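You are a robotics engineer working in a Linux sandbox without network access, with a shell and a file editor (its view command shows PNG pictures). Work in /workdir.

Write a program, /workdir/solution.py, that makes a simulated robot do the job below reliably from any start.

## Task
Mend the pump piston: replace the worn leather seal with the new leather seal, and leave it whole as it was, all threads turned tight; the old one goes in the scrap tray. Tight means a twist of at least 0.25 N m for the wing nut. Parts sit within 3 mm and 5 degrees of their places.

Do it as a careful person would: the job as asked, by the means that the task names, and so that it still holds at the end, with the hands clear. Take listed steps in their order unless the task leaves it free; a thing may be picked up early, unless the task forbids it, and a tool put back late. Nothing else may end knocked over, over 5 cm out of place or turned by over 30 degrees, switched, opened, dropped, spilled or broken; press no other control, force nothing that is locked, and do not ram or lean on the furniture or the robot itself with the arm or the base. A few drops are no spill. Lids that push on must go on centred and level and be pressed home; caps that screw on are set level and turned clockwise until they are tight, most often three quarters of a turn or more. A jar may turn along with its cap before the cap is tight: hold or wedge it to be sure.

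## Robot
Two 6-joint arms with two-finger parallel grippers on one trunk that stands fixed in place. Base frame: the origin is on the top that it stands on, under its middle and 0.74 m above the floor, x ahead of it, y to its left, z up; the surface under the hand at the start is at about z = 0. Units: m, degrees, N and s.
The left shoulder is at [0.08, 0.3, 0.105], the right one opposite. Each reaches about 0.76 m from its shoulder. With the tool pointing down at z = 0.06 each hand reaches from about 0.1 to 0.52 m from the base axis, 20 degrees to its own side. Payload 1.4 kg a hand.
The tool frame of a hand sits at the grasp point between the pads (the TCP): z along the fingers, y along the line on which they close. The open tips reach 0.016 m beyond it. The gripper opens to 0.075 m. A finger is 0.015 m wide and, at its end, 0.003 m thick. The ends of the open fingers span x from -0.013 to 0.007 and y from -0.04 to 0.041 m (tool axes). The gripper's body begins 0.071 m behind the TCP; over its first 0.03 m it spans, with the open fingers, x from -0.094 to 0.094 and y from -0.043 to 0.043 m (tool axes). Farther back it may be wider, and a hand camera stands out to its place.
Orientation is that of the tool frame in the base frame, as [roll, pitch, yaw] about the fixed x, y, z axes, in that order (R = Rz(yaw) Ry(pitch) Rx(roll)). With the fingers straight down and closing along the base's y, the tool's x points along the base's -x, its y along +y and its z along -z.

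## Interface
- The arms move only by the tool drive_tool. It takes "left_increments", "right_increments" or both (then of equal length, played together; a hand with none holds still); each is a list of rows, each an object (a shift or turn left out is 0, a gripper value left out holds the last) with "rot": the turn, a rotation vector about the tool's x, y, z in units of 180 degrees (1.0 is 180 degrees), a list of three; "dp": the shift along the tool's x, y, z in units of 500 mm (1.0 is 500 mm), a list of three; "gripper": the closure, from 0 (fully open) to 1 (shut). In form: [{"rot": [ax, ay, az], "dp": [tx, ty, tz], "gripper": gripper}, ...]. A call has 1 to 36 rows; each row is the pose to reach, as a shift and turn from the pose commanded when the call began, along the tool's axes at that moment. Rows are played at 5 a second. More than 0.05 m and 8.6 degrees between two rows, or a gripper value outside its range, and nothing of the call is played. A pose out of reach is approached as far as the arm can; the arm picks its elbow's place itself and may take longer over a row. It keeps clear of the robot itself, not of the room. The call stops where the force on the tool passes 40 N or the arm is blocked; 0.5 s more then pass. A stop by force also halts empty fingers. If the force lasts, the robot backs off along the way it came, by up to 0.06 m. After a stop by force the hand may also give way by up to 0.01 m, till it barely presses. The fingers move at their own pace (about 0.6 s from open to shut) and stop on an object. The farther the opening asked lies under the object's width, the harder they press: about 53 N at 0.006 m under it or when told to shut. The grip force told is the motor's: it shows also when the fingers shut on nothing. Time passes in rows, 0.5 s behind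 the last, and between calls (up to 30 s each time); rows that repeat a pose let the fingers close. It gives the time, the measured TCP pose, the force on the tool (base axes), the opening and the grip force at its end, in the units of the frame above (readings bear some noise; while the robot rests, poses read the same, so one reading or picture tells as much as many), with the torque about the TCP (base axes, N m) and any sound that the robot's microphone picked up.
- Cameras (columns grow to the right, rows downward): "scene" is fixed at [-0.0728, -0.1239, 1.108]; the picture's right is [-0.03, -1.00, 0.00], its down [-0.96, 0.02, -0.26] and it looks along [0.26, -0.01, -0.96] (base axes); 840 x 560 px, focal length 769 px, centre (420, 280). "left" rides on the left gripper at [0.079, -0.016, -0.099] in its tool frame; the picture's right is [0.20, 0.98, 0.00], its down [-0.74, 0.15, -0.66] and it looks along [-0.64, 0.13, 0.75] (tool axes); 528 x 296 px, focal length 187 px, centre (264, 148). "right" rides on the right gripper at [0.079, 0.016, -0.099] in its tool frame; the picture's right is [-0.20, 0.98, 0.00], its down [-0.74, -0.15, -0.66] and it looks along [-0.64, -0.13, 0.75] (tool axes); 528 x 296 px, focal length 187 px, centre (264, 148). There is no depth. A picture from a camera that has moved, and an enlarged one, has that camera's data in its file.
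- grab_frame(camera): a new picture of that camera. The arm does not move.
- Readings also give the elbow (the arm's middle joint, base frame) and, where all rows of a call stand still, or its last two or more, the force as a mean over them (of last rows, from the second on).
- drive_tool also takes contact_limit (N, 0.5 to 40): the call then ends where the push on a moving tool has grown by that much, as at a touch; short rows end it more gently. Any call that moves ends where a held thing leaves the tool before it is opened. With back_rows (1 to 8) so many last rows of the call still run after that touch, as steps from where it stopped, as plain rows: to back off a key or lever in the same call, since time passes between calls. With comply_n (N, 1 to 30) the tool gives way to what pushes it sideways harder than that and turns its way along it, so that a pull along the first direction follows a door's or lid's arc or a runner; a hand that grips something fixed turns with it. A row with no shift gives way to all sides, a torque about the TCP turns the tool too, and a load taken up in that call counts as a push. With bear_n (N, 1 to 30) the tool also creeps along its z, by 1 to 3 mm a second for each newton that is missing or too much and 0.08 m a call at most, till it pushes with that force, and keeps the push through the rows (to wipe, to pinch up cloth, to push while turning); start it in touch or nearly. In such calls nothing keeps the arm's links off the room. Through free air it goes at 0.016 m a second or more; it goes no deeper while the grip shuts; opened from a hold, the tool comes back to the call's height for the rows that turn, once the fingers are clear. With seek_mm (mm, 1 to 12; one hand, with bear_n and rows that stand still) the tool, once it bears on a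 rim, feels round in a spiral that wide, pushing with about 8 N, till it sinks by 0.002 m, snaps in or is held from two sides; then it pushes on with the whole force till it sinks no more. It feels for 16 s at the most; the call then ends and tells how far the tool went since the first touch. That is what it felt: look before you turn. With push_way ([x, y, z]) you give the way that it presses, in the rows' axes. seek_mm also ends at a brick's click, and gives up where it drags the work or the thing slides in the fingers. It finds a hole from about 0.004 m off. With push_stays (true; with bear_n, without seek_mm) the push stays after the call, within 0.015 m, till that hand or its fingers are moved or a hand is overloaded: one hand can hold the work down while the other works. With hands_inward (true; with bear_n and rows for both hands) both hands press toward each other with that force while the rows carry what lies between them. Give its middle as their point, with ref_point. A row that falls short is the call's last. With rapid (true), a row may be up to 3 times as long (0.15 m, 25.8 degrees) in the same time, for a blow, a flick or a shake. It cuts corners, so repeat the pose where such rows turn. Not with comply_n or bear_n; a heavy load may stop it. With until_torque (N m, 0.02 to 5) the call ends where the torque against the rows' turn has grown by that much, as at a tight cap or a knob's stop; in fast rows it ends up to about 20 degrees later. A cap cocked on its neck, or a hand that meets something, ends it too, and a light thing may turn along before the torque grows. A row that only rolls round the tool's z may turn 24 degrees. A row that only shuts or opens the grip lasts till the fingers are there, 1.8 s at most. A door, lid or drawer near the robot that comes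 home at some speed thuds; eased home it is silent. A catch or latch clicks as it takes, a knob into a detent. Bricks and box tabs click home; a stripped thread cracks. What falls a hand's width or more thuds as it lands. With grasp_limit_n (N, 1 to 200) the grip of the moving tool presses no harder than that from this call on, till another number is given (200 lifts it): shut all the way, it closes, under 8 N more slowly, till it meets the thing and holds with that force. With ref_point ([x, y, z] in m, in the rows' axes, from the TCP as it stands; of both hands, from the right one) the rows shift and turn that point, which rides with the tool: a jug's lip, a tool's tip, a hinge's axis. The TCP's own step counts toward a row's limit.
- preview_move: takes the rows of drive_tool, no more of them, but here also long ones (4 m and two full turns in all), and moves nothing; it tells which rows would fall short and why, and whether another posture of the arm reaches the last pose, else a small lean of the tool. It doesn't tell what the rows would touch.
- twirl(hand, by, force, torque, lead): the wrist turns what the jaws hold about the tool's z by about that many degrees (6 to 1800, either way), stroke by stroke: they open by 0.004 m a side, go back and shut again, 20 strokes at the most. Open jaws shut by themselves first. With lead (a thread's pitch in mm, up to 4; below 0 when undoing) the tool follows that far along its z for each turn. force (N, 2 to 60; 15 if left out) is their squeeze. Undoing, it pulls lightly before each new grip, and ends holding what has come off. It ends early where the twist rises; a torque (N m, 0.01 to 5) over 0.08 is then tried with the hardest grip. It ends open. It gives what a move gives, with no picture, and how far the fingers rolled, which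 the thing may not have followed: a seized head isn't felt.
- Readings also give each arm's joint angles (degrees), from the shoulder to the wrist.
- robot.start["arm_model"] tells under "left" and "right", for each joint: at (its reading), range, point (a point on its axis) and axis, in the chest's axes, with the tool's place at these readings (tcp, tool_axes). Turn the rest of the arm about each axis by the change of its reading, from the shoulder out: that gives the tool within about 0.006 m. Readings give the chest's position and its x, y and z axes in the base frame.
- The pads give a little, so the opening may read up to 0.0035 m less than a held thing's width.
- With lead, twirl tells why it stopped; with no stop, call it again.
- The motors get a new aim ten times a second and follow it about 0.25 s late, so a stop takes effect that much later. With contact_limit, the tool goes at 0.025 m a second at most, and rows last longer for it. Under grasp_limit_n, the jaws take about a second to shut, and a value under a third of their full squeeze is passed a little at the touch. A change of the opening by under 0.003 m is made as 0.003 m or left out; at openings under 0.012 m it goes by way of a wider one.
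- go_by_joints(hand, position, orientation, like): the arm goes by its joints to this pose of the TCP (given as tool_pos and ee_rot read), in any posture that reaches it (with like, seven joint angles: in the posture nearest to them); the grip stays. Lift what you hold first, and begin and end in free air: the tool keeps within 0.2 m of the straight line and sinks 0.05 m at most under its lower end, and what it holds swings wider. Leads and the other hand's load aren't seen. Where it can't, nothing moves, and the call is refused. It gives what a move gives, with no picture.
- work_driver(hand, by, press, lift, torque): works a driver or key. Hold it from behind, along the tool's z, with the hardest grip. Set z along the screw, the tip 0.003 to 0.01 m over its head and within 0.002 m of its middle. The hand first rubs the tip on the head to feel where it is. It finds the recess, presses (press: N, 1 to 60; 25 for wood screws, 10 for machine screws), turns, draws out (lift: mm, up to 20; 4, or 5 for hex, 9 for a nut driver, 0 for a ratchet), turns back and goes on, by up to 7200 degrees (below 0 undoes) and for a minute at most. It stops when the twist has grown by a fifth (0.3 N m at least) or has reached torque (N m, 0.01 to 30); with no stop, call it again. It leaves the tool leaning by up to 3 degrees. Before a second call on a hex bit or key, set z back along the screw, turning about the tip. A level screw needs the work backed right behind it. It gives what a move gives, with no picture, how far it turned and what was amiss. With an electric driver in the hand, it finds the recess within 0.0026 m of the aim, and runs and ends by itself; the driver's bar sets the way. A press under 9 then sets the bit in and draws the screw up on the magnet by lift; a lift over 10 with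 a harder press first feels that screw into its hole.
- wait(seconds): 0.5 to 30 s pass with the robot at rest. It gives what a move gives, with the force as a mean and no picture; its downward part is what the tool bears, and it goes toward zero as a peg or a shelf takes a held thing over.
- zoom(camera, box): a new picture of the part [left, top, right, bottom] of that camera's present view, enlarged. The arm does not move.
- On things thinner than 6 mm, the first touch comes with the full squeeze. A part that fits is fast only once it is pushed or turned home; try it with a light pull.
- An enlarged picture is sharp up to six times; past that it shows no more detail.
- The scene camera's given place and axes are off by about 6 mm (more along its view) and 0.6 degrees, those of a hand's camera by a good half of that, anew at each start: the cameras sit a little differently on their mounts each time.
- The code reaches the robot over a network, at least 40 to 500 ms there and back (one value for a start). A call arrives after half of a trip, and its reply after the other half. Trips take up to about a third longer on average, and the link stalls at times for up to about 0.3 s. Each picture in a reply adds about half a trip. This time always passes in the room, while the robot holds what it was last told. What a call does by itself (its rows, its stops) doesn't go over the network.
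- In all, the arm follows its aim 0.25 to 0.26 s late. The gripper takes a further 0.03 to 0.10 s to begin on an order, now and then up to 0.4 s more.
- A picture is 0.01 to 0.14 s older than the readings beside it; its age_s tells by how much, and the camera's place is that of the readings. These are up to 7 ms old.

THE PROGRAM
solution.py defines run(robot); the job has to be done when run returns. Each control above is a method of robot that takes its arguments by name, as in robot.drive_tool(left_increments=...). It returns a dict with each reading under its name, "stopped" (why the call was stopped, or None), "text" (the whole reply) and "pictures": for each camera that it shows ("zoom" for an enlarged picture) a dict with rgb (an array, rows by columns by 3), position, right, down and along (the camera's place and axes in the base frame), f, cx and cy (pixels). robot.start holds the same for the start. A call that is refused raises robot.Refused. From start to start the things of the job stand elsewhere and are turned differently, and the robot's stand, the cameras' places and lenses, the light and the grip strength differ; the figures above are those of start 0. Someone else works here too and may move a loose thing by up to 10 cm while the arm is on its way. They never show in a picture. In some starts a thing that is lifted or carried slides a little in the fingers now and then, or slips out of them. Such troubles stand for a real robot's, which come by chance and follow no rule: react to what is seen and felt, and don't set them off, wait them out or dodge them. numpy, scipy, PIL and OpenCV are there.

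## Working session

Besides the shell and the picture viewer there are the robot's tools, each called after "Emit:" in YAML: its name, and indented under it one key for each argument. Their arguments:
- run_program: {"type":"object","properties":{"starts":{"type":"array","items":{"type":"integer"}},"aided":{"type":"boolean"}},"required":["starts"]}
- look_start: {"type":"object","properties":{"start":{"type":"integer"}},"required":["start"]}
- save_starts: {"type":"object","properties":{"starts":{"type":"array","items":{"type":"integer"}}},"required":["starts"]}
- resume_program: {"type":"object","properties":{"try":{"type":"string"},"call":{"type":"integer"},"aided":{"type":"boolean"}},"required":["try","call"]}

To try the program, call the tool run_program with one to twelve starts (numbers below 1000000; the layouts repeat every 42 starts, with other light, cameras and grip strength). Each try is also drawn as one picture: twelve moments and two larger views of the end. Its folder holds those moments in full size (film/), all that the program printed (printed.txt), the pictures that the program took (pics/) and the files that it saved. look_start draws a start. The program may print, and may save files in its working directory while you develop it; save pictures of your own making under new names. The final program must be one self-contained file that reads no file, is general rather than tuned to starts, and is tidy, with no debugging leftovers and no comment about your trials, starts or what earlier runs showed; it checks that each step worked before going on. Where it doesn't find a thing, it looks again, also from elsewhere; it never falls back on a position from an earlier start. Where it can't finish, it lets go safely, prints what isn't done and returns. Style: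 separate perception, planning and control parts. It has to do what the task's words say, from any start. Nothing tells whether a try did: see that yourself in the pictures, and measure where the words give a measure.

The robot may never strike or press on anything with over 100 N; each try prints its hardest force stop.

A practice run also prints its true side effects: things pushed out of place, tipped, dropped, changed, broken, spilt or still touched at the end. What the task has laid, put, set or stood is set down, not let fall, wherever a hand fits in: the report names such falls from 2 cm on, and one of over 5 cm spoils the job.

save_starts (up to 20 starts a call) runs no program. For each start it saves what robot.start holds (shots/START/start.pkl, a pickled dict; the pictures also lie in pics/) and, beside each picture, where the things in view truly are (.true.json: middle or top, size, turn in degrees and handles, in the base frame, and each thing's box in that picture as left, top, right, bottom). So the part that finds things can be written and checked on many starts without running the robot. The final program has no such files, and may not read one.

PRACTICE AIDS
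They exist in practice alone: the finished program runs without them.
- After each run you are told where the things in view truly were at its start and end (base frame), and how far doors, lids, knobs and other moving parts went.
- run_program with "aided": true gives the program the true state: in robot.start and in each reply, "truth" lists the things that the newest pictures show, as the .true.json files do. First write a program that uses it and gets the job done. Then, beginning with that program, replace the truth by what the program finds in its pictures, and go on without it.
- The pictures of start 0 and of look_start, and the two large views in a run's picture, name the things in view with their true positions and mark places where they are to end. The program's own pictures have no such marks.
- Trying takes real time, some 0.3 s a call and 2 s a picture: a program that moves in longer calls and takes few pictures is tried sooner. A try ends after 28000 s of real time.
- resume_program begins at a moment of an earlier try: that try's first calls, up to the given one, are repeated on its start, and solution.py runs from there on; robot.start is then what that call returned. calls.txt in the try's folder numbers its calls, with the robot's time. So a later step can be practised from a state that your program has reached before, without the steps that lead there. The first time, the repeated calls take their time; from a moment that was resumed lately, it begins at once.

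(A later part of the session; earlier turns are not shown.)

View /workdir/view/m1.png

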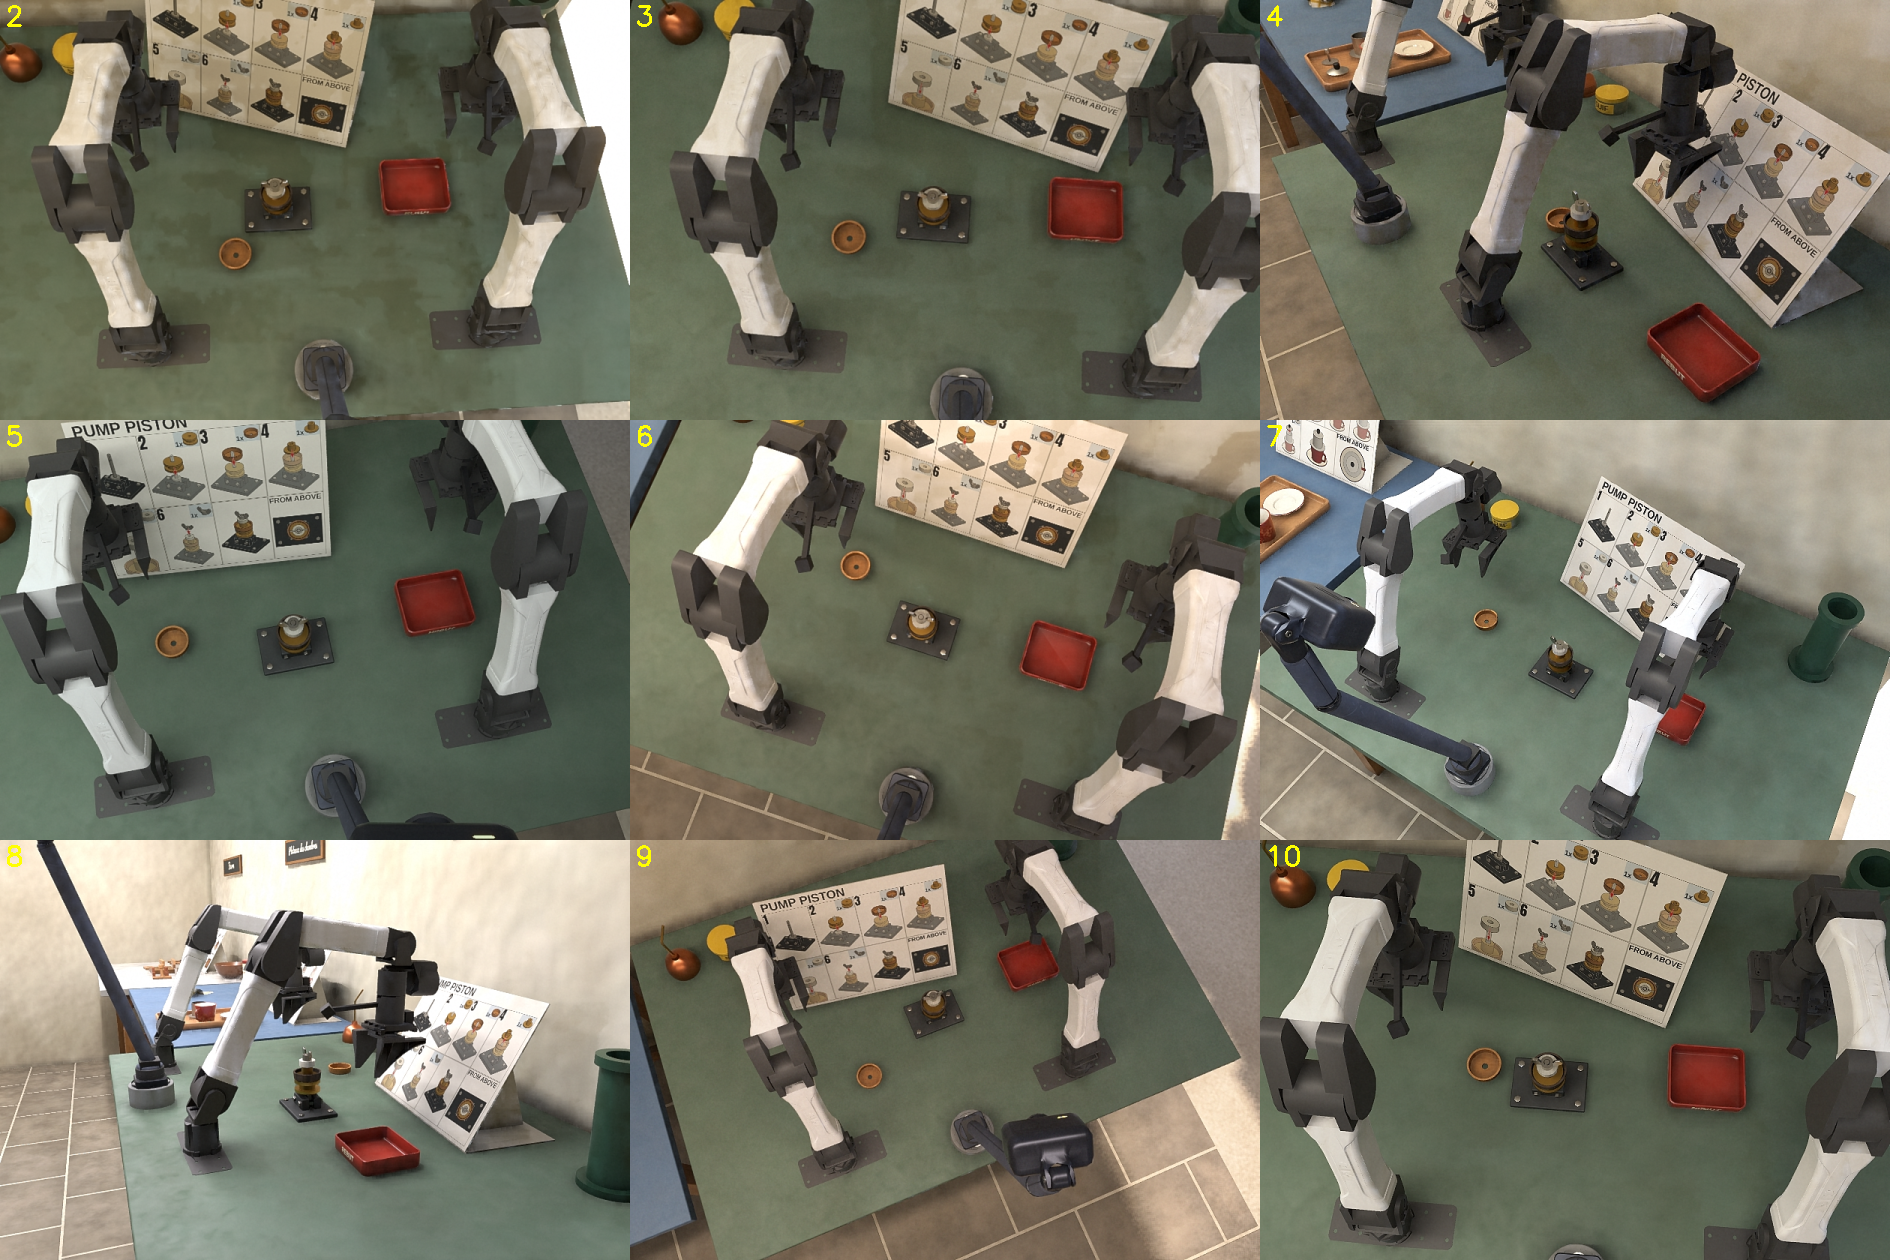

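```bash
cd /workdir; cat > solution.py <<'E'
import numpy as np, cv2
def proj(p,P):
    d=np.array(P)-p['position']; z=d@p['along']
    return np.array([p['cx']+p['f']*(d@p['right'])/z,p['cy']+p['f']*(d@p['down'])/z])
def run(robot):
    s=robot.start
    T={t['name']:t for t in (s['truth'] if isinstance(s['truth'],list) else s['truth']['things']) if 'centre' in t} if not isinstance(s['truth'],dict) or 'things' in s['truth'] else None
    print(s['truth'])
    p=s['pictures']['scene']
    for n,r in (('follower',0.09),('new leather seal',0.07),('leaflet',0.25)):
        c=proj(p,T[n]['centre']); d=(np.array(T[n]['centre'])-p['position'])@p['along']
        h=r*p['f']/d
        box=[int(max(0,c[0]-1.5*h)),int(max(0,c[1]-h)),int(min(840,c[0]+1.5*h)),int(min(560,c[1]+h))]
        z=robot.zoom(camera='scene',box=box)
        print(n,box,{k:(v if k!='rgb' else v.shape) for k,v in z['pictures']['zoom'].items()})
        print(z['text'])
E
```

```text
(no output)
```

Emit:
run_program:
  starts: [8,10]
  aided: true

```text
start 8: the program ran to its end; ended at 1 s after 3 calls; force stops 0; side effects: none; picture: runs/003_start8/film.png
truly, at the start (base frame, m): piston body middle [0.31, -0.18, 0.059], turned -90.0 degrees; new leather seal middle [0.489, 0.059, 0.009], turned 88.0 degrees; follower middle [0.31, -0.18, 0.089], turned -90.0 degrees; spacer middle [0.31, -0.18, 0.108], turned -90.0 degrees; wing nut middle [0.31, -0.18, 0.126], turned -90.0 degrees; worn leather seal middle [0.31, -0.18, 0.081], turned -90.0 degrees; scrap tray top [0.34, -0.45, 0.004], turned -90.0 degrees; leaflet middle [0.606, -0.292, 0.133], turned -94.0 degrees; scrap tray middle [0.34, -0.45, 0.015], turned -90.0 degrees; bench oiler middle [0.67, 0.36, 0.086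], turned -60.0 degrees; tallow tin middle [0.68, 0.24, 0.023], turned -80.0 degrees
truly, at the end (base frame, m): piston body middle [0.31, -0.18, 0.059], turned -90.0 degrees; new leather seal middle [0.489, 0.059, 0.009], turned 88.0 degrees; follower middle [0.31, -0.18, 0.089], turned -90.0 degrees; spacer middle [0.31, -0.18, 0.108], turned -90.0 degrees; wing nut middle [0.31, -0.18, 0.126], turned -90.0 degrees; worn leather seal middle [0.31, -0.18, 0.081], turned -90.0 degrees; scrap tray top [0.34, -0.45, 0.004], turned -90.0 degrees; leaflet middle [0.606, -0.292, 0.133], turned -94.0 degrees; scrap tray middle [0.34, -0.45, 0.015], turned -90.0 degrees; bench oiler middle [0.67, 0.36, 0.086], turned -60.0 degrees; tallow tin middle [0.68, 0.24, 0.023], turned -80.0 degrees
me': 'piston body', 'centre': [0.31, -0.18, 0.059], 'size': [0.057, 0.057, 0.026], 'yaw': -90.0, 'tilt': 0, 'foot_top_z': [0.046, 0.072]}, {'name': 'new leather seal', 'centre': [0.489, 0.059, 0.009], 'size': [0.061, 0.061, 0.017], 'yaw': 88.0, 'tilt': 0, 'foot_top_z': [0.0, 0.017]}, {'name': 'follower', 'centre': [0.31, -0.18, 0.089], 'size': [0.05, 0.05, 0.026], 'yaw': -90.0, 'tilt': 0, 'foot_top_z': [0.076, 0.102]}, {'name': 'spacer', 'centre': [0.31, -0.18, 0.108], 'size': [0.035, 0.035, 0.012], 'yaw': -90.0, 'tilt': 0, 'foot_top_z': [0.102, 0.114]}, {'name': 'wing nut', 'centre': [0.31, -0.18, 0.126], 'size': [0.05, 0.02, 0.023], 'yaw': -90.0, 'tilt': 0, 'foot_top_z': [0.114, 0.137]}, {'name': 'worn leather seal', 'centre': [0.31, -0.18, 0.081], 'size': [0.061, 0.061, 0.017], 'yaw': -90.0, 'tilt': 0, 'foot_top_z': [0.072, 0.089]}, {'name': 'scrap tray', 'top': [0.34, -0.45, 0.004], 'size': [0.12, 0.1], 'yaw': -90.0}, {'name': 'leaflet', 'centre': [0.606, -0.292, 0.133], 'size': [0.42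, 0.193, 0.265], 'yaw': -94.0, 'tilt': 0, 'foot_top_z': [0.0, 0.265]}, {'name': 'scrap tray', 'centre': [0.34, -0.45, 0.015], 'size': [0.13, 0.11, 0.03], 'yaw': -90.0, 'tilt': 0, 'foot_top_z': [0.0, 0.03]}, {'name': 'bench oiler', 'centre': [0.67, 0.36, 0.086], 'size': [0.08, 0.08, 0.172], 'yaw': -60.0, 'tilt': 0, 'foot_top_z': [0.0, 0.172]}, {'name': 'tallow tin', 'centre': [0.68, 0.24, 0.023], 'size': [0.082, 0.082, 0.045], 'yaw': -80.0, 'tilt': 0, 'foot_top_z': [0.0, 0.045]}]
follower [324, 252, 493, 365] {'position': array([-0.092 , -1.2886,  0.4387]), 'right': array([ 0.9348, -0.3552,  0.    ]), 'down': array([-0.0881, -0.2319, -0.9687]), 'along': array([ 0.3441,  0.9056, -0.2481]), 'f': 3812.4, 'cx': 477.0, 'cy': 138.8, 'age_s': 0.034, 'rgb': (560, 840, 3)}
4.96 times; it has an f, cx and cy of its own
new leather seal [399, 271, 505, 341] {'position': array([-0.092 , -1.2886,  0.4387]), 'right': array([ 0.9348, -0.3552,  0.    ]), 'down': array([-0.0881, -0.2319, -0.9687]), 'along': array([ 0.3441,  0.9056, -0.2481]), 'f': 6096.3, 'cx': 166.4, 'cy': 74.0, 'age_s': 0.042, 'rgb': (560, 840, 3)}
7.92 times; it has an f, cx and cy of its own
leaflet [371, 124, 840, 440] {'position': array([-0.092 , -1.2886,  0.4387]), 'right': array([ 0.9348, -0.3552,  0.    ]), 'down': array([-0.0881, -0.2319, -0.9687]), 'along': array([ 0.3441,  0.9056, -0.2481]), 'f': 1363.3, 'cx': 95.7, 'cy': 276.5, 'age_s': 0.023, 'rgb': (560, 840, 3)}
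1.77 times; it has an f, cx and cy of its own

start 10: the program ran to its end; ended at 0 s after 3 calls; force stops 0; side effects: none; picture: runs/003_start10/film.png
truly, at the start (base frame, m): piston body middle [0.31, 0.07, 0.059], turned -90.0 degrees; new leather seal middle [0.335, 0.187, 0.009], turned 5.0 degrees; follower middle [0.31, 0.07, 0.089], turned -90.0 degrees; spacer middle [0.31, 0.07, 0.108], turned -90.0 degrees; wing nut middle [0.31, 0.07, 0.126], turned -90.0 degrees; worn leather seal middle [0.31, 0.07, 0.081], turned -90.0 degrees; scrap tray top [0.34, -0.2, 0.004], turned -90.0 degrees; scrap tray middle [0.34, -0.2, 0.015], turned -90.0 degrees; pump barrel middle [0.64, -0.43, 0.108], turned -90.0 degrees; leaflet middle [0.591, 0.039, 0.133], turned -109.0 degrees; tallow tin middle [0.68, 0.49, 0.023], turned -80.0 degrees; bench oiler middle [0.67, 0.61, 0.086], turned -60.0 degrees
truly, at the end (base frame, m): piston body middle [0.31, 0.07, 0.059], turned -90.0 degrees; new leather seal middle [0.335, 0.187, 0.009], turned 5.0 degrees; follower middle [0.31, 0.07, 0.089], turned -90.0 degrees; spacer middle [0.31, 0.07, 0.108], turned -90.0 degrees; wing nut middle [0.31, 0.07, 0.126], turned -90.0 degrees; worn leather seal middle [0.31, 0.07, 0.081], turned -90.0 degrees; scrap tray top [0.34, -0.2, 0.004], turned -90.0 degrees; scrap tray middle [0.34, -0.2, 0.015], turned -90.0 degrees; pump barrel middle [0.64, -0.43, 0.108], turned -90.0 degrees; leaflet middle [0.591, 0.039, 0.133], turned -109.0 degrees; tallow tin middle [0.68, 0.49, 0.023], turned -80.0 degrees; bench oiler middle [0.67, 0.61, 0.086], turned -60.0 degrees
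46, 0.072]}, {'name': 'new leather seal', 'centre': [0.335, 0.187, 0.009], 'size': [0.061, 0.061, 0.017], 'yaw': 5.0, 'tilt': 0, 'foot_top_z': [0.0, 0.017]}, {'name': 'follower', 'centre': [0.31, 0.07, 0.089], 'size': [0.05, 0.05, 0.026], 'yaw': -90.0, 'tilt': 0, 'foot_top_z': [0.076, 0.102]}, {'name': 'spacer', 'centre': [0.31, 0.07, 0.108], 'size': [0.035, 0.035, 0.012], 'yaw': -90.0, 'tilt': 0, 'foot_top_z': [0.102, 0.114]}, {'name': 'wing nut', 'centre': [0.31, 0.07, 0.126], 'size': [0.05, 0.02, 0.023], 'yaw': -90.0, 'tilt': 0, 'foot_top_z': [0.114, 0.137]}, {'name': 'worn leather seal', 'centre': [0.31, 0.07, 0.081], 'size': [0.061, 0.061, 0.017], 'yaw': -90.0, 'tilt': 0, 'foot_top_z': [0.072, 0.089]}, {'name': 'scrap tray', 'top': [0.34, -0.2, 0.004], 'size': [0.12, 0.1], 'yaw': -90.0}, {'name': 'scrap tray', 'centre': [0.34, -0.2, 0.015], 'size': [0.13, 0.11, 0.03], 'yaw': -90.0, 'tilt': 0, 'foot_top_z': [0.0, 0.03]}, {'name': 'pump barrel', 'centre': [0.64, -0.43, 0.108], 'size': [0.106, 0.106, 0.215], 'yaw': -90.0, 'tilt': 0, 'foot_top_z': [0.0, 0.215]}, {'name': 'leaflet', 'centre': [0.591, 0.039, 0.133], 'size': [0.42, 0.193, 0.265], 'yaw': -109.0, 'tilt': 0, 'foot_top_z': [0.0, 0.265]}, {'name': 'tallow tin', 'centre': [0.68, 0.49, 0.023], 'size': [0.082, 0.082, 0.045], 'yaw': -80.0, 'tilt': 0, 'foot_top_z': [0.0, 0.045]}, {'name': 'bench oiler', 'centre': [0.67, 0.61, 0.086], 'size': [0.08, 0.08, 0.172], 'yaw': -60.0, 'tilt': 0, 'foot_top_z': [0.0, 0.172]}]
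follower [276, 233, 500, 382] {'position': array([0.022 , 0.0111, 0.972 ]), 'right': array([ 0.0713, -0.9975,  0.    ]), 'down': array([-0.9351, -0.0668, -0.348 ]), 'along': array([ 0.3471,  0.0248, -0.9375]), 'f': 2884.9, 'cx': 540.0, 'cy': 176.9, 'age_s': 0.038, 'rgb': (560, 840, 3)}
3.75 times; it has an f, cx and cy of its own
new leather seal [224, 250, 383, 356] {'position': array([0.022 , 0.0111, 0.972 ]), 'right': array([ 0.0713, -0.9975,  0.    ]), 'down': array([-0.9351, -0.0668, -0.348 ]), 'along': array([ 0.3471,  0.0248, -0.9375]), 'f': 4064.2, 'cx': 1035.5, 'cy': 158.5, 'age_s': 0.025, 'rgb': (560, 840, 3)}
5.28 times; it has an f, cx and cy of its own
leaflet [136, 0, 722, 286] {'position': array([0.022 , 0.0111, 0.972 ]), 'right': array([ 0.0713, -0.9975,  0.    ]), 'down': array([-0.9351, -0.0668, -0.348 ]), 'along': array([ 0.3471,  0.0248, -0.9375]), 'f': 1102.7, 'cx': 407.1, 'cy': 401.4, 'age_s': 0.031, 'rgb': (560, 840, 3)}
1.43 times; it has an f, cx and cy of its own
```

Emit:
save_starts:
  starts: [20,21,22,23,24,25,26,27,28,29,30,31,32,33,34,35,36,37,38,39]

```text
shots/20: start.pkl, pics/000_scene.true.json, pics/000_right.true.json, pics/000_left.true.json
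shots/21: start.pkl, pics/000_scene.true.json, pics/000_right.true.json, pics/000_left.true.json
shots/22: start.pkl, pics/000_scene.true.json, pics/000_right.true.json, pics/000_left.true.json
shots/23: start.pkl, pics/000_scene.true.json, pics/000_right.true.json, pics/000_left.true.json
shots/24: start.pkl, pics/000_scene.true.json, pics/000_right.true.json, pics/000_left.true.json
shots/25: start.pkl, pics/000_scene.true.json, pics/000_right.true.json, pics/000_left.true.json
shots/26: start.pkl, pics/000_scene.true.json, pics/000_right.true.json, pics/000_left.true.json
shots/27: start.pkl, pics/000_scene.true.json, pics/000_right.true.json, pics/000_left.true.json
start 28: the simulator could not run this start; take another
shots/29: start.pkl, pics/000_scene.true.json, pics/000_right.true.json, pics/000_left.true.json
shots/30: start.pkl, pics/000_scene.true.json, pics/000_right.true.json, pics/000_left.true.json
shots/31: start.pkl, pics/000_scene.true.json, pics/000_right.true.json, pics/000_left.true.json
shots/32: start.pkl, pics/000_scene.true.json, pics/000_right.true.json, pics/000_left.true.json
shots/33: start.pkl, pics/000_scene.true.json, pics/000_right.true.json, pics/000_left.true.json
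shots/34: start.pkl, pics/000_scene.true.json, pics/000_right.true.json, pics/000_left.true.json
shots/35: start.pkl, pics/000_scene.true.json, pics/000_right.true.json, pics/000_left.true.json
shots/36: start.pkl, pics/000_scene.true.json, pics/000_right.true.json, pics/000_left.true.json
shots/37: start.pkl, pics/000_scene.true.json, pics/000_right.true.json, pics/000_left.true.json
shots/38: start.pkl, pics/000_scene.true.json, pics/000_right.true.json, pics/000_left.true.json
shots/39: start.pkl, pics/000_scene.true.json, pics/000_right.true.json, pics/000_left.true.json
```

```bash
cd /workdir; ls -R runs/003_start8; python3 - <<'E'
import json,glob,pickle,sys,os
for s in sorted(int(x) for x in os.listdir('shots')):
    if not os.path.exists(f'shots/{s}/start.pkl'): continue
    d=pickle.load(open(f'shots/{s}/start.pkl','rb'))
    T={}
    for c in ['scene','left','right']:
        for t in json.load(open(f'shots/{s}/pics/000_{c}.true.json'))['things']:
            if 'centre' in t: T[t['name']]=t
    g=lambda n:(T[n]['centre'][:2] if n in T else None)
    print(s,'cam',d['pictures']['scene']['position'].round(2),'pist',g('follower'),'new',g('new leather seal'),'tray',g('scrap tray'),'leaf',g('leaflet'),T['leaflet']['yaw'],'Rx',d['right_tool_pos'][0],'Lx',d['left_tool_pos'][0],T['follower']['size'],T['wing nut']['yaw'],[n for n in T if n not in('follower','new leather seal','scrap tray','leaflet','piston body','spacer','wing nut','worn leather seal','pump barrel','tallow tin','bench oiler')])
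E
```

```text
runs/003_start8:
calls.txt
film
film.png
pics
printed.txt
solution.py

runs/003_start8/film:
00_0s.png
01_0s.png
02_0s.png
03_0s.png
04_0s.png
05_0s.png
06_1s.png
07_1s.png
08_1s.png
09_1s.png
10_1s.png
11_1s.png

runs/003_start8/pics:
000_left.json
000_left.png
000_right.json
000_right.png
000_scene.json
000_scene.png
001_zoom.json
001_zoom.png
002_zoom.json
002_zoom.png
003_zoom.json
003_zoom.png
0 cam [-0.07 -0.12  1.11] pist [0.21, -0.18] new [0.169, -0.045] tray [0.24, -0.45] leaf [0.456, -0.206] -103.0 Rx 0.3068 Lx 0.399 [0.05, 0.05, 0.026] -90.0 []
1 cam [-0.01  0.05  1.  ] pist [0.31, 0.07] new [0.165, 0.14] tray [0.34, -0.2] leaf [0.591, 0.078] -77.0 Rx 0.3992 Lx 0.3999 [0.05, 0.05, 0.026] -90.0 []
2 cam [-0.09  0.03  1.02] pist [0.31, 0.07] new [0.221, 0.153] tray [0.34, -0.2] leaf [0.593, 0.1] -107.0 Rx 0.4008 Lx 0.3996 [0.05, 0.05, 0.026] -90.0 []
3 cam [0.02 0.02 1.  ] pist [0.31, 0.07] new [0.258, 0.218] tray [0.34, -0.2] leaf [0.569, -0.051] -106.0 Rx 0.4007 Lx 0.3995 [0.05, 0.05, 0.026] -90.0 []
4 cam [-0.14 -0.9   0.69] pist [0.26, -0.28] new [0.284, -0.179] tray [0.29, -0.55] leaf [0.537, -0.376] -97.0 Rx 0.399 Lx 0.4002 [0.05, 0.05, 0.026] -90.0 ['guest cup']
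5 cam [-0.07  0.06  1.  ] pist [0.26, 0.02] new [0.308, 0.239] tray [0.29, -0.25] leaf [0.54, 0.12] -94.0 Rx 0.3993 Lx 0.3998 [0.05, 0.05, 0.026] -90.0 []
6 cam [ 0.14 -0.03  1.  ] pist [0.31, 0.07] new [0.395, 0.245] tray [0.34, -0.2] leaf [0.626, 0.04] -92.0 Rx 0.3987 Lx 0.4001 [0.05, 0.05, 0.026] -90.0 []
7 cam [-0.31 -0.44  1.16] pist [0.31, -0.03] new [0.344, 0.214] tray [0.34, -0.3] leaf [0.601, -0.1] -104.0 Rx 0.4007 Lx 0.3985 [0.05, 0.05, 0.026] -90.0 []
8 cam [-0.09 -1.29  0.44] pist [0.31, -0.18] new [0.489, 0.059] tray [0.34, -0.45] leaf [0.606, -0.292] -94.0 Rx 0.3988 Lx 0.399 [0.05, 0.05, 0.026] -90.0 []
9 cam [-0.15  0.14  1.38] pist [0.31, -0.03] new [0.218, 0.174] tray [0.34, -0.3] leaf [0.513, 0.069] -99.0 Rx 0.3984 Lx 0.3997 [0.05, 0.05, 0.026] -90.0 []
10 cam [0.02 0.01 0.97] pist [0.31, 0.07] new [0.335, 0.187] tray [0.34, -0.2] leaf [0.591, 0.039] -109.0 Rx 0.3994 Lx 0.3996 [0.05, 0.05, 0.026] -90.0 []
11 cam [0.04 0.   1.02] pist [0.31, 0.07] new [0.246, 0.214] tray [0.34, -0.2] leaf [0.623, 0.095] -86.0 Rx 0.4004 Lx 0.3997 [0.05, 0.05, 0.026] -90.0 []
12 cam [0.07 0.16 1.06] pist [0.26, -0.18] new [0.363, -0.198] tray [0.29, -0.45] leaf [0.573, -0.21] -100.0 Rx 0.3993 Lx 0.3993 [0.05, 0.05, 0.026] -90.0 []
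13 cam [ 0.01 -0.03  1.13] pist [0.26, -0.28] new [0.38, -0.148] tray [0.29, -0.55] leaf [0.591, -0.354] -87.0 Rx 0.3081 Lx 0.3993 [0.05, 0.05, 0.026] -90.0 []
14 cam [-0.21 -0.06  1.4 ] pist [0.31, -0.18] new [0.201, -0.184] tray [0.34, -0.45] leaf [0.639, -0.125] -94.0 Rx 0.3995 Lx 0.3994 [0.05, 0.05, 0.026] -90.0 []
15 cam [-0.14  0.03  1.33] pist [0.31, 0.07] new [0.209, 0.163] tray [0.34, -0.2] leaf [0.57, 0.055] -84.0 Rx 0.4001 Lx 0.3988 [0.05, 0.05, 0.026] -90.0 []
16 cam [-0.08  0.27  1.43] pist [0.31, 0.07] new [0.172, 0.183] tray [0.34, -0.2] leaf [0.649, 0.2] -91.0 Rx 0.3995 Lx 0.4011 [0.05, 0.05, 0.026] -90.0 []
17 cam [0.12 0.19 0.98] pist [0.31, 0.07] new [0.301, 0.217] tray [0.34, -0.2] leaf [0.651, 0.039] -91.0 Rx 0.3989 Lx 0.3992 [0.05, 0.05, 0.026] -90.0 []
18 cam [ 0.02 -0.    1.02] pist [0.26, 0.02] new [0.353, 0.265] tray [0.29, -0.25] leaf [0.551, -0.072] -83.0 Rx 0.3997 Lx 0.3966 [0.05, 0.05, 0.026] -90.0 []
19 cam [0.03 0.08 1.02] pist [0.26, 0.02] new [0.269, 0.213] tray [0.29, -0.25] leaf [0.523, -0.002] -90.0 Rx 0.4 Lx 0.3986 [0.05, 0.05, 0.026] -90.0 []
20 cam [-0.27  0.6   0.47] pist [0.26, 0.02] new [0.277, 0.236] tray [0.29, -0.25] leaf [0.54, 0.009] -86.0 Rx 0.4006 Lx 0.3997 [0.05, 0.05, 0.026] -90.0 []
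21 cam [ 0.   -0.09  0.93] pist [0.31, 0.17] new [0.413, 0.133] tray [0.34, -0.1] leaf [0.619, 0.037] -87.0 Rx 0.4007 Lx 0.3993 [0.05, 0.05, 0.026] -90.0 []
22 cam [-0.19  0.39  0.87] pist [0.21, -0.18] new [0.26, 0.076] tray [0.24, -0.45] leaf [0.528, -0.277] -89.0 Rx 0.4004 Lx 0.3984 [0.05, 0.05, 0.026] -90.0 []
23 cam [ 0.01 -0.14  1.  ] pist [0.31, 0.07] new [0.379, 0.173] tray [0.34, -0.2] leaf [0.562, 0.124] -92.0 Rx 0.399 Lx 0.3983 [0.05, 0.05, 0.026] -90.0 []
24 cam [-0.01 -0.68  1.13] pist [0.31, 0.07] new [0.383, 0.254] tray [0.34, -0.2] leaf [0.623, 0.144] -81.0 Rx 0.3995 Lx 0.3991 [0.05, 0.05, 0.026] -90.0 []
25 cam [ 0.07 -0.02  0.99] pist [0.31, 0.07] new [0.408, 0.169] tray [0.34, -0.2] leaf [0.585, 0.09] -88.0 Rx 0.3992 Lx 0.3985 [0.05, 0.05, 0.026] -90.0 []
26 cam [-0.2  -0.24  1.45] pist [0.21, -0.23] new [0.157, -0.043] tray [0.24, -0.5] leaf [0.503, -0.349] -85.0 Rx 0.3966 Lx 0.3994 [0.05, 0.05, 0.026] -90.0 []
27 cam [0.07 0.01 1.  ] pist [0.31, 0.07] new [0.382, 0.263] tray [0.34, -0.2] leaf [0.581, -0.051] -89.0 Rx 0.4003 Lx 0.3988 [0.05, 0.05, 0.026] -90.0 []
29 cam [-0.06  0.24  1.38] pist [0.31, 0.17] new [0.413, 0.155] tray [0.34, -0.1] leaf [0.626, 0.198] -95.0 Rx 0.3995 Lx 0.3998 [0.05, 0.05, 0.026] -90.0 []
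30 cam [0.04 0.07 1.04] pist [0.31, -0.03] new [0.3, 0.283] tray [0.34, -0.3] leaf [0.602, 0.001] -90.0 Rx 0.3991 Lx 0.4003 [0.05, 0.05, 0.026] -90.0 []
31 cam [-0.03  0.4   0.93] pist [0.26, -0.18] new [0.322, -0.057] tray [0.29, -0.45] leaf [0.537, -0.142] -96.0 Rx 0.4002 Lx 0.4004 [0.05, 0.05, 0.026] -90.0 []
32 cam [ 0.09 -0.18  0.98] pist [0.31, 0.07] new [0.331, 0.231] tray [0.34, -0.2] leaf [0.561, 0.192] -71.0 Rx 0.3996 Lx 0.3982 [0.05, 0.05, 0.026] -90.0 []
33 cam [-0.1  -0.17  1.09] pist [0.26, -0.18] new [0.142, -0.065] tray [0.29, -0.45] leaf [0.583, -0.106] -87.0 Rx 0.3996 Lx 0.4 [0.05, 0.05, 0.026] -90.0 []
34 cam [ 0.09 -0.17  0.99] pist [0.311, -0.085] new [0.222, 0.174] tray [0.523, -0.255] leaf [0.572, -0.004] -55.0 Rx 0.3984 Lx 0.4004 [0.05, 0.05, 0.026] -45.0 []
35 cam [-0.14  0.32  0.91] pist [0.31, -0.18] new [0.312, -0.065] tray [0.34, -0.45] leaf [0.576, -0.244] -86.0 Rx 0.401 Lx 0.399 [0.05, 0.05, 0.026] -90.0 []
36 cam [ 0.03 -0.01  1.01] pist [0.31, 0.07] new [0.22, 0.125] tray [0.34, -0.2] leaf [0.575, -0.045] -84.0 Rx 0.4007 Lx 0.3992 [0.05, 0.05, 0.026] -90.0 []
37 cam [-0.04  0.08  1.02] pist [0.31, 0.07] new [0.205, 0.102] tray [0.34, -0.2] leaf [0.521, -0.015] -90.0 Rx 0.3985 Lx 0.3995 [0.05, 0.05, 0.026] -90.0 []
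38 cam [ 0.12 -0.18  0.97] pist [0.31, 0.07] new [0.319, 0.216] tray [0.34, -0.2] leaf [0.639, 0.022] -91.0 Rx 0.3991 Lx 0.3989 [0.05, 0.05, 0.026] -90.0 []
39 cam [-0.25 -0.29  0.81] pist [0.31, 0.07] new [0.307, 0.185] tray [0.34, -0.2] leaf [0.591, 0.147] -110.0 Rx 0.3987 Lx 0.399 [0.05, 0.05, 0.026] -90.0 []
```

View /workdir/runs/003_start8/pics/001_zoom.png

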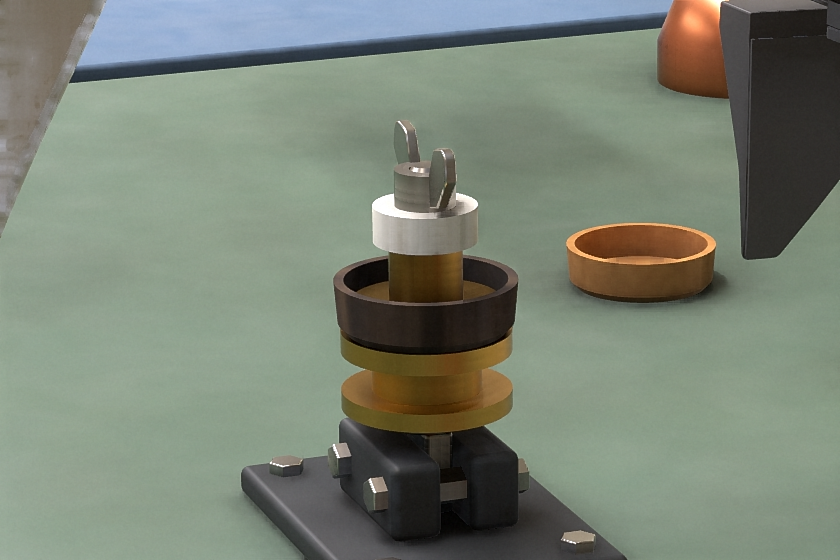

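View /workdir/runs/003_start10/pics/001_zoom.png

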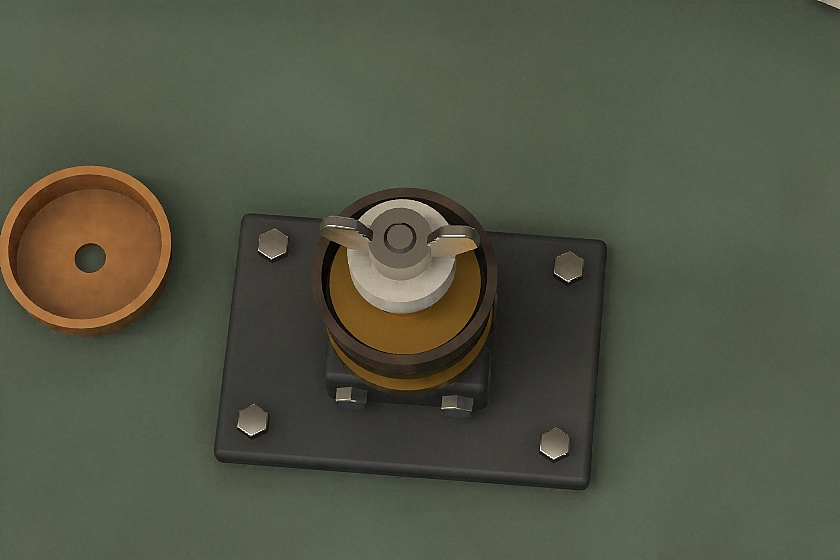

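View /workdir/runs/003_start10/pics/003_zoom.png

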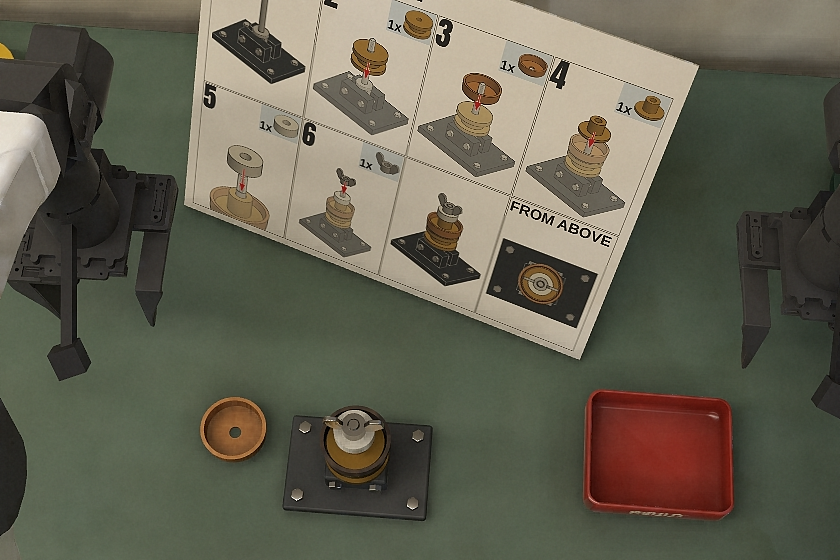

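View /workdir/runs/003_start10/pics/002_zoom.png

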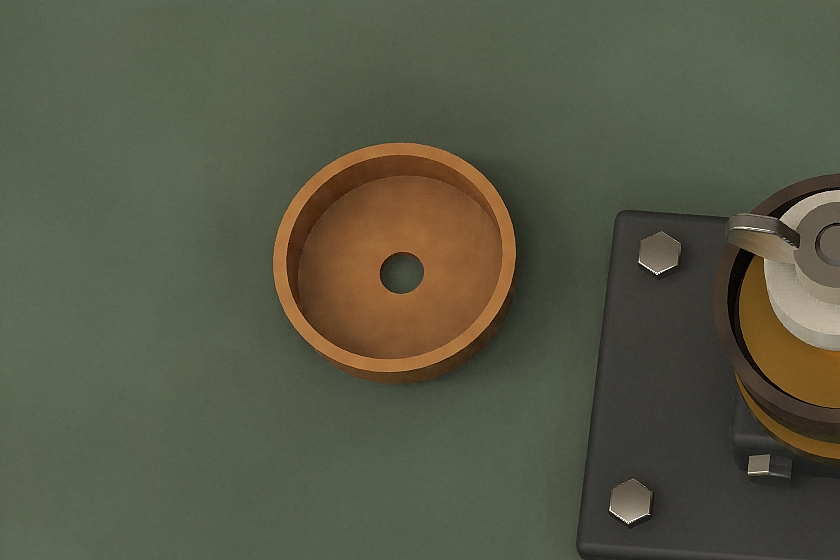

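```bash
cd /workdir; mkdir -p dev; cat > dev/base.py <<'E'
import numpy as np, cv2, pickle, time
from scipy.spatial.transform import Rotation as Rot
np.set_printoptions(precision=4,suppress=True,linewidth=150)
def proj(p,P):
    d=np.array(P)-p['position']; z=d@p['along']
    return np.stack([p['cx']+p['f']*(d@p['right'])/z,p['cy']+p['f']*(d@p['down'])/z],-1)
def rpy(e): return Rot.from_euler('xyz',e,degrees=True).as_matrix()
def down(yaw,pitch=0):
    return rpy([0,0,yaw])@rpy([0,-pitch,0])@np.diag([-1.,1,-1])
class Arm:
    def __init__(s,robot,side):
        s.r=robot; s.side=side; s.last=robot.start; s.p,s.R=s.pose(); s.g=0.
    def pose(s): return np.array(s.last[s.side+'_tool_pos']),rpy(s.last[s.side+'_ee_rot'])
    def rows(s,p,R,g=None,step=0.03,astep=6.,hold=0):
        d=s.R.T@(np.array(p)-s.p); w=Rot.from_matrix(s.R.T@R).as_rotvec()
        n=int(max(1,np.ceil(np.linalg.norm(d)/step),np.ceil(np.degrees(np.linalg.norm(w))/astep)))
        rows=[{'dp':list(d*min(i,n)/n/0.5),'rot':list(w*min(i,n)/n/np.pi)} for i in range(1,n+1+hold)]
        if g is not None:
            for r in rows: r['gripper']=g
        return rows
    def go(s,p,R=None,g=None,step=0.03,astep=6.,hold=0,show=True,**kw):
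        R=s.R if R is None else R
        s.last=s.r.drive_tool(**{s.side+'_increments':s.rows(p,R,g,step,astep,hold)},**kw)
        s.p=np.array(p,float); s.R=R
        if show: s.show()
        return s.last
    def show(s,tag=''):
        p,R=s.pose(); L=s.last; k=s.side
        print(tag,'t%.1f'%L['clock'],'cmd',s.p,'err mm',((p-s.p)*1e3).round(1),'rot',np.degrees(Rot.from_matrix(R@s.R.T).as_rotvec()).round(1),'F',L[k+'_force'],'T',L[k+'_ft_torque'],'gap',L[k+'_finger_gap'],L[k+'_grasp_force'],'q',L[k+'_joint angles'],L['stopped'])
def truth(r): return {t['name']:t for t in r['truth'] if 'centre' in t}
def zoom_at(robot,cam,pic,P,half):
    c=proj(pic,P); H,W=pic['rgb'].shape[:2]
    h=half; w=half*W/H
    x=np.clip(c[0],w,W-w); y=np.clip(c[1],h,H-h)
    return robot.zoom(camera=cam,box=[int(x-w),int(y-h),int(x+w),int(y+h)])
E
cat > dev/e1.py <<'E'
def run(robot):
    a=Arm(robot,'left'); T=truth(robot.start); P=np.array(T['wing nut']['centre'])
    r=robot.preview_move(left_increments=a.rows(a.p+[0,0,0.1],a.R,step=0.01)); print(r)
    r=a.go(a.p+[-0.05,0,0.045],down(0)); print(r['text'],r.keys(),r['pictures'].keys())
    r=a.go([P[0],P[1],0.165],down(-42))
    r=robot.wait(seconds=1); a.last=r; a.show()
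    r=robot.grab_frame(camera='left'); print(r['text'],r.keys()); pic=r['pictures']['left']
    z=zoom_at(robot,'left',pic,[P[0],P[1],0.09],60)
    z=zoom_at(robot,'left',pic,[P[0],P[1],0.125],25)
    for ax in range(3):
        for sg in (1,-1,-1,1):
            for i in range(4):
                d=np.zeros(3); d[ax]=sg*0.001
                a.go(a.p+d)
        print()
E
cat dev/base.py dev/e1.py > solution.py
```

```text
(no output)
```

Emit:
run_program:
  starts: [10]
  aided: true

```text
start 10: the program ran to its end; ended at 44 s after 55 calls; force stops 0; side effects: none; picture: runs/005_start10/film.png
truly, at the start (base frame, m): piston body middle [0.31, 0.07, 0.059], turned -90.0 degrees; new leather seal middle [0.335, 0.187, 0.009], turned 5.0 degrees; follower middle [0.31, 0.07, 0.089], turned -90.0 degrees; spacer middle [0.31, 0.07, 0.108], turned -90.0 degrees; wing nut middle [0.31, 0.07, 0.126], turned -90.0 degrees; worn leather seal middle [0.31, 0.07, 0.081], turned -90.0 degrees; scrap tray top [0.34, -0.2, 0.004], turned -90.0 degrees; scrap tray middle [0.34, -0.2, 0.015], turned -90.0 degrees; pump barrel middle [0.64, -0.43, 0.108], turned -90.0 degrees; leaflet middle [0.591, 0.039, 0.133], turned -109.0 degrees; tallow tin middle [0.68, 0.49, 0.023], turned -80.0 degrees; bench oiler middle [0.67, 0.61, 0.086], turned -60.0 degrees
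truly, at the end (base frame, m): piston body middle [0.31, 0.07, 0.059], turned -90.0 degrees; new leather seal middle [0.335, 0.187, 0.009], turned 5.0 degrees; follower middle [0.31, 0.07, 0.089], turned -90.0 degrees; spacer middle [0.31, 0.07, 0.108], turned -90.0 degrees; wing nut middle [0.31, 0.07, 0.126], turned -90.0 degrees; worn leather seal middle [0.31, 0.07, 0.081], turned -90.0 degrees; scrap tray top [0.34, -0.2, 0.004], turned -90.0 degrees; scrap tray middle [0.34, -0.2, 0.015], turned -90.0 degrees; pump barrel middle [0.64, -0.43, 0.108], turned -90.0 degrees; leaflet middle [0.591, 0.039, 0.133], turned -109.0 degrees
 5.8 34.7 -4.9] rot [-1.7 -0.5  6.6] F [-3.3, 3.1, -2.0] T [-0.16, -0.04, 0.0] gap 0.075 0.1 q [36.7, 20.6, 0.0, 71.2, 86.7, 89.1, 1.3] None
 t34.0 cmd [0.31  0.07  0.169] err mm [ 5.7 34.8 -5.8] rot [-1.7 -0.5  6.6] F [-2.6, 2.0, -3.4] T [-0.15, -0.07, -0.03] gap 0.075 0.1 q [36.7, 20.6, 0.0, 71.2, 86.8, 89.1, 1.3] None
 t34.8 cmd [0.31  0.07  0.168] err mm [ 5.7 34.8 -4.8] rot [-1.7 -0.5  6.6] F [-3.6, 2.9, -3.6] T [-0.15, -0.04, -0.02] gap 0.075 0.1 q [36.7, 20.6, 0.0, 71.2, 86.8, 89.1, 1.3] None
 t35.6 cmd [0.31  0.07  0.167] err mm [ 5.8 34.6 -3.8] rot [-1.7 -0.5  6.6] F [-3.7, 3.2, -3.0] T [-0.13, -0.02, -0.06] gap 0.075 0.0 q [36.7, 20.6, 0.0, 71.2, 86.8, 89.1, 1.3] None
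 t36.4 cmd [0.31  0.07  0.166] err mm [ 6.1 34.7 -2.9] rot [-1.7 -0.5  6.6] F [-2.6, 1.9, -1.8] T [-0.14, 0.02, -0.01] gap 0.075 0.0 q [36.7, 20.6, 0.0, 71.2, 86.7, 89.1, 1.3] None
 t37.2 cmd [0.31  0.07  0.165] err mm [ 6.  34.6 -1.9] rot [-1.7 -0.5  6.6] F [-2.8, 3.1, -1.3] T [-0.14, -0.04, -0.04] gap 0.075 0.0 q [36.7, 20.6, 0.0, 71.2, 86.7, 89.1, 1.3] None
 t38.0 cmd [0.31  0.07  0.164] err mm [ 6.3 34.6 -0.9] rot [-1.6 -0.6  6.6] F [-0.9, 1.4, -1.5] T [-0.11, 0.02, -0.03] gap 0.075 0.0 q [36.7, 20.6, 0.0, 71.2, 86.7, 89.1, 1.3] None
 t38.8 cmd [0.31  0.07  0.163] err mm [ 6.4 34.7  0. ] rot [-1.7 -0.7  6.7] F [-0.5, -0.4, 0.0] T [-0.07, 0.02, -0.01] gap 0.075 0.1 q [36.6, 20.6, 0.0, 71.2, 86.6, 89.1, 1.3] None
 t39.5 cmd [0.31  0.07  0.162] err mm [ 6.3 34.4  1. ] rot [-1.6 -0.6  6.6] F [-1.7, 0.9, -0.3] T [-0.1, 0.0, -0.03] gap 0.075 0.0 q [36.7, 20.6, 0.0, 71.2, 86.6, 89.1, 1.3] None
 t40.3 cmd [0.31  0.07  0.161] err mm [ 6.5 34.7  1.9] rot [-1.7 -0.7  6.7] F [-0.2, -0.6, 1.1] T [-0.07, 0.04, -0.06] gap 0.075 0.1 q [36.6, 20.6, 0.0, 71.2, 86.6, 89.1, 1.3] None
 t41.1 cmd [0.31  0.07  0.162] err mm [ 6.4 34.7  0.8] rot [-1.6 -0.6  6.7] F [-2.0, 1.5, -0.2] T [-0.09, 0.02, -0.06] gap 0.075 0.0 q [36.7, 20.6, 0.0, 71.2, 86.6, 89.1, 1.3] None
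 t41.9 cmd [0.31  0.07  0.163] err mm [ 6.2 34.7 -0.1] rot [-1.6 -0.6  6.7] F [-2.8, 1.9, -1.2] T [-0.12, -0.04, -0.02] gap 0.075 0.1 q [36.7, 20.6, 0.0, 71.2, 86.7, 89.1, 1.3] None
 t42.7 cmd [0.31  0.07  0.164] err mm [ 6.1 34.8 -1.1] rot [-1.6 -0.5  6.7] F [-3.7, 3.6, -3.5] T [-0.13, -0.07, -0.01] gap 0.075 0.0 q [36.7, 20.7, 0.0, 71.1, 86.7, 89.1, 1.3] None
 t43.5 cmd [0.31  0.07  0.165] err mm [ 6.  34.8 -2. ] rot [-1.6 -0.5  6.7] F [-4.2, 2.2, -4.0] T [-0.14, -0.06, -0.05] gap 0.075 0.0 q [36.7, 20.7, 0.0, 71.1, 86.8, 89.1, 1.3] None
```

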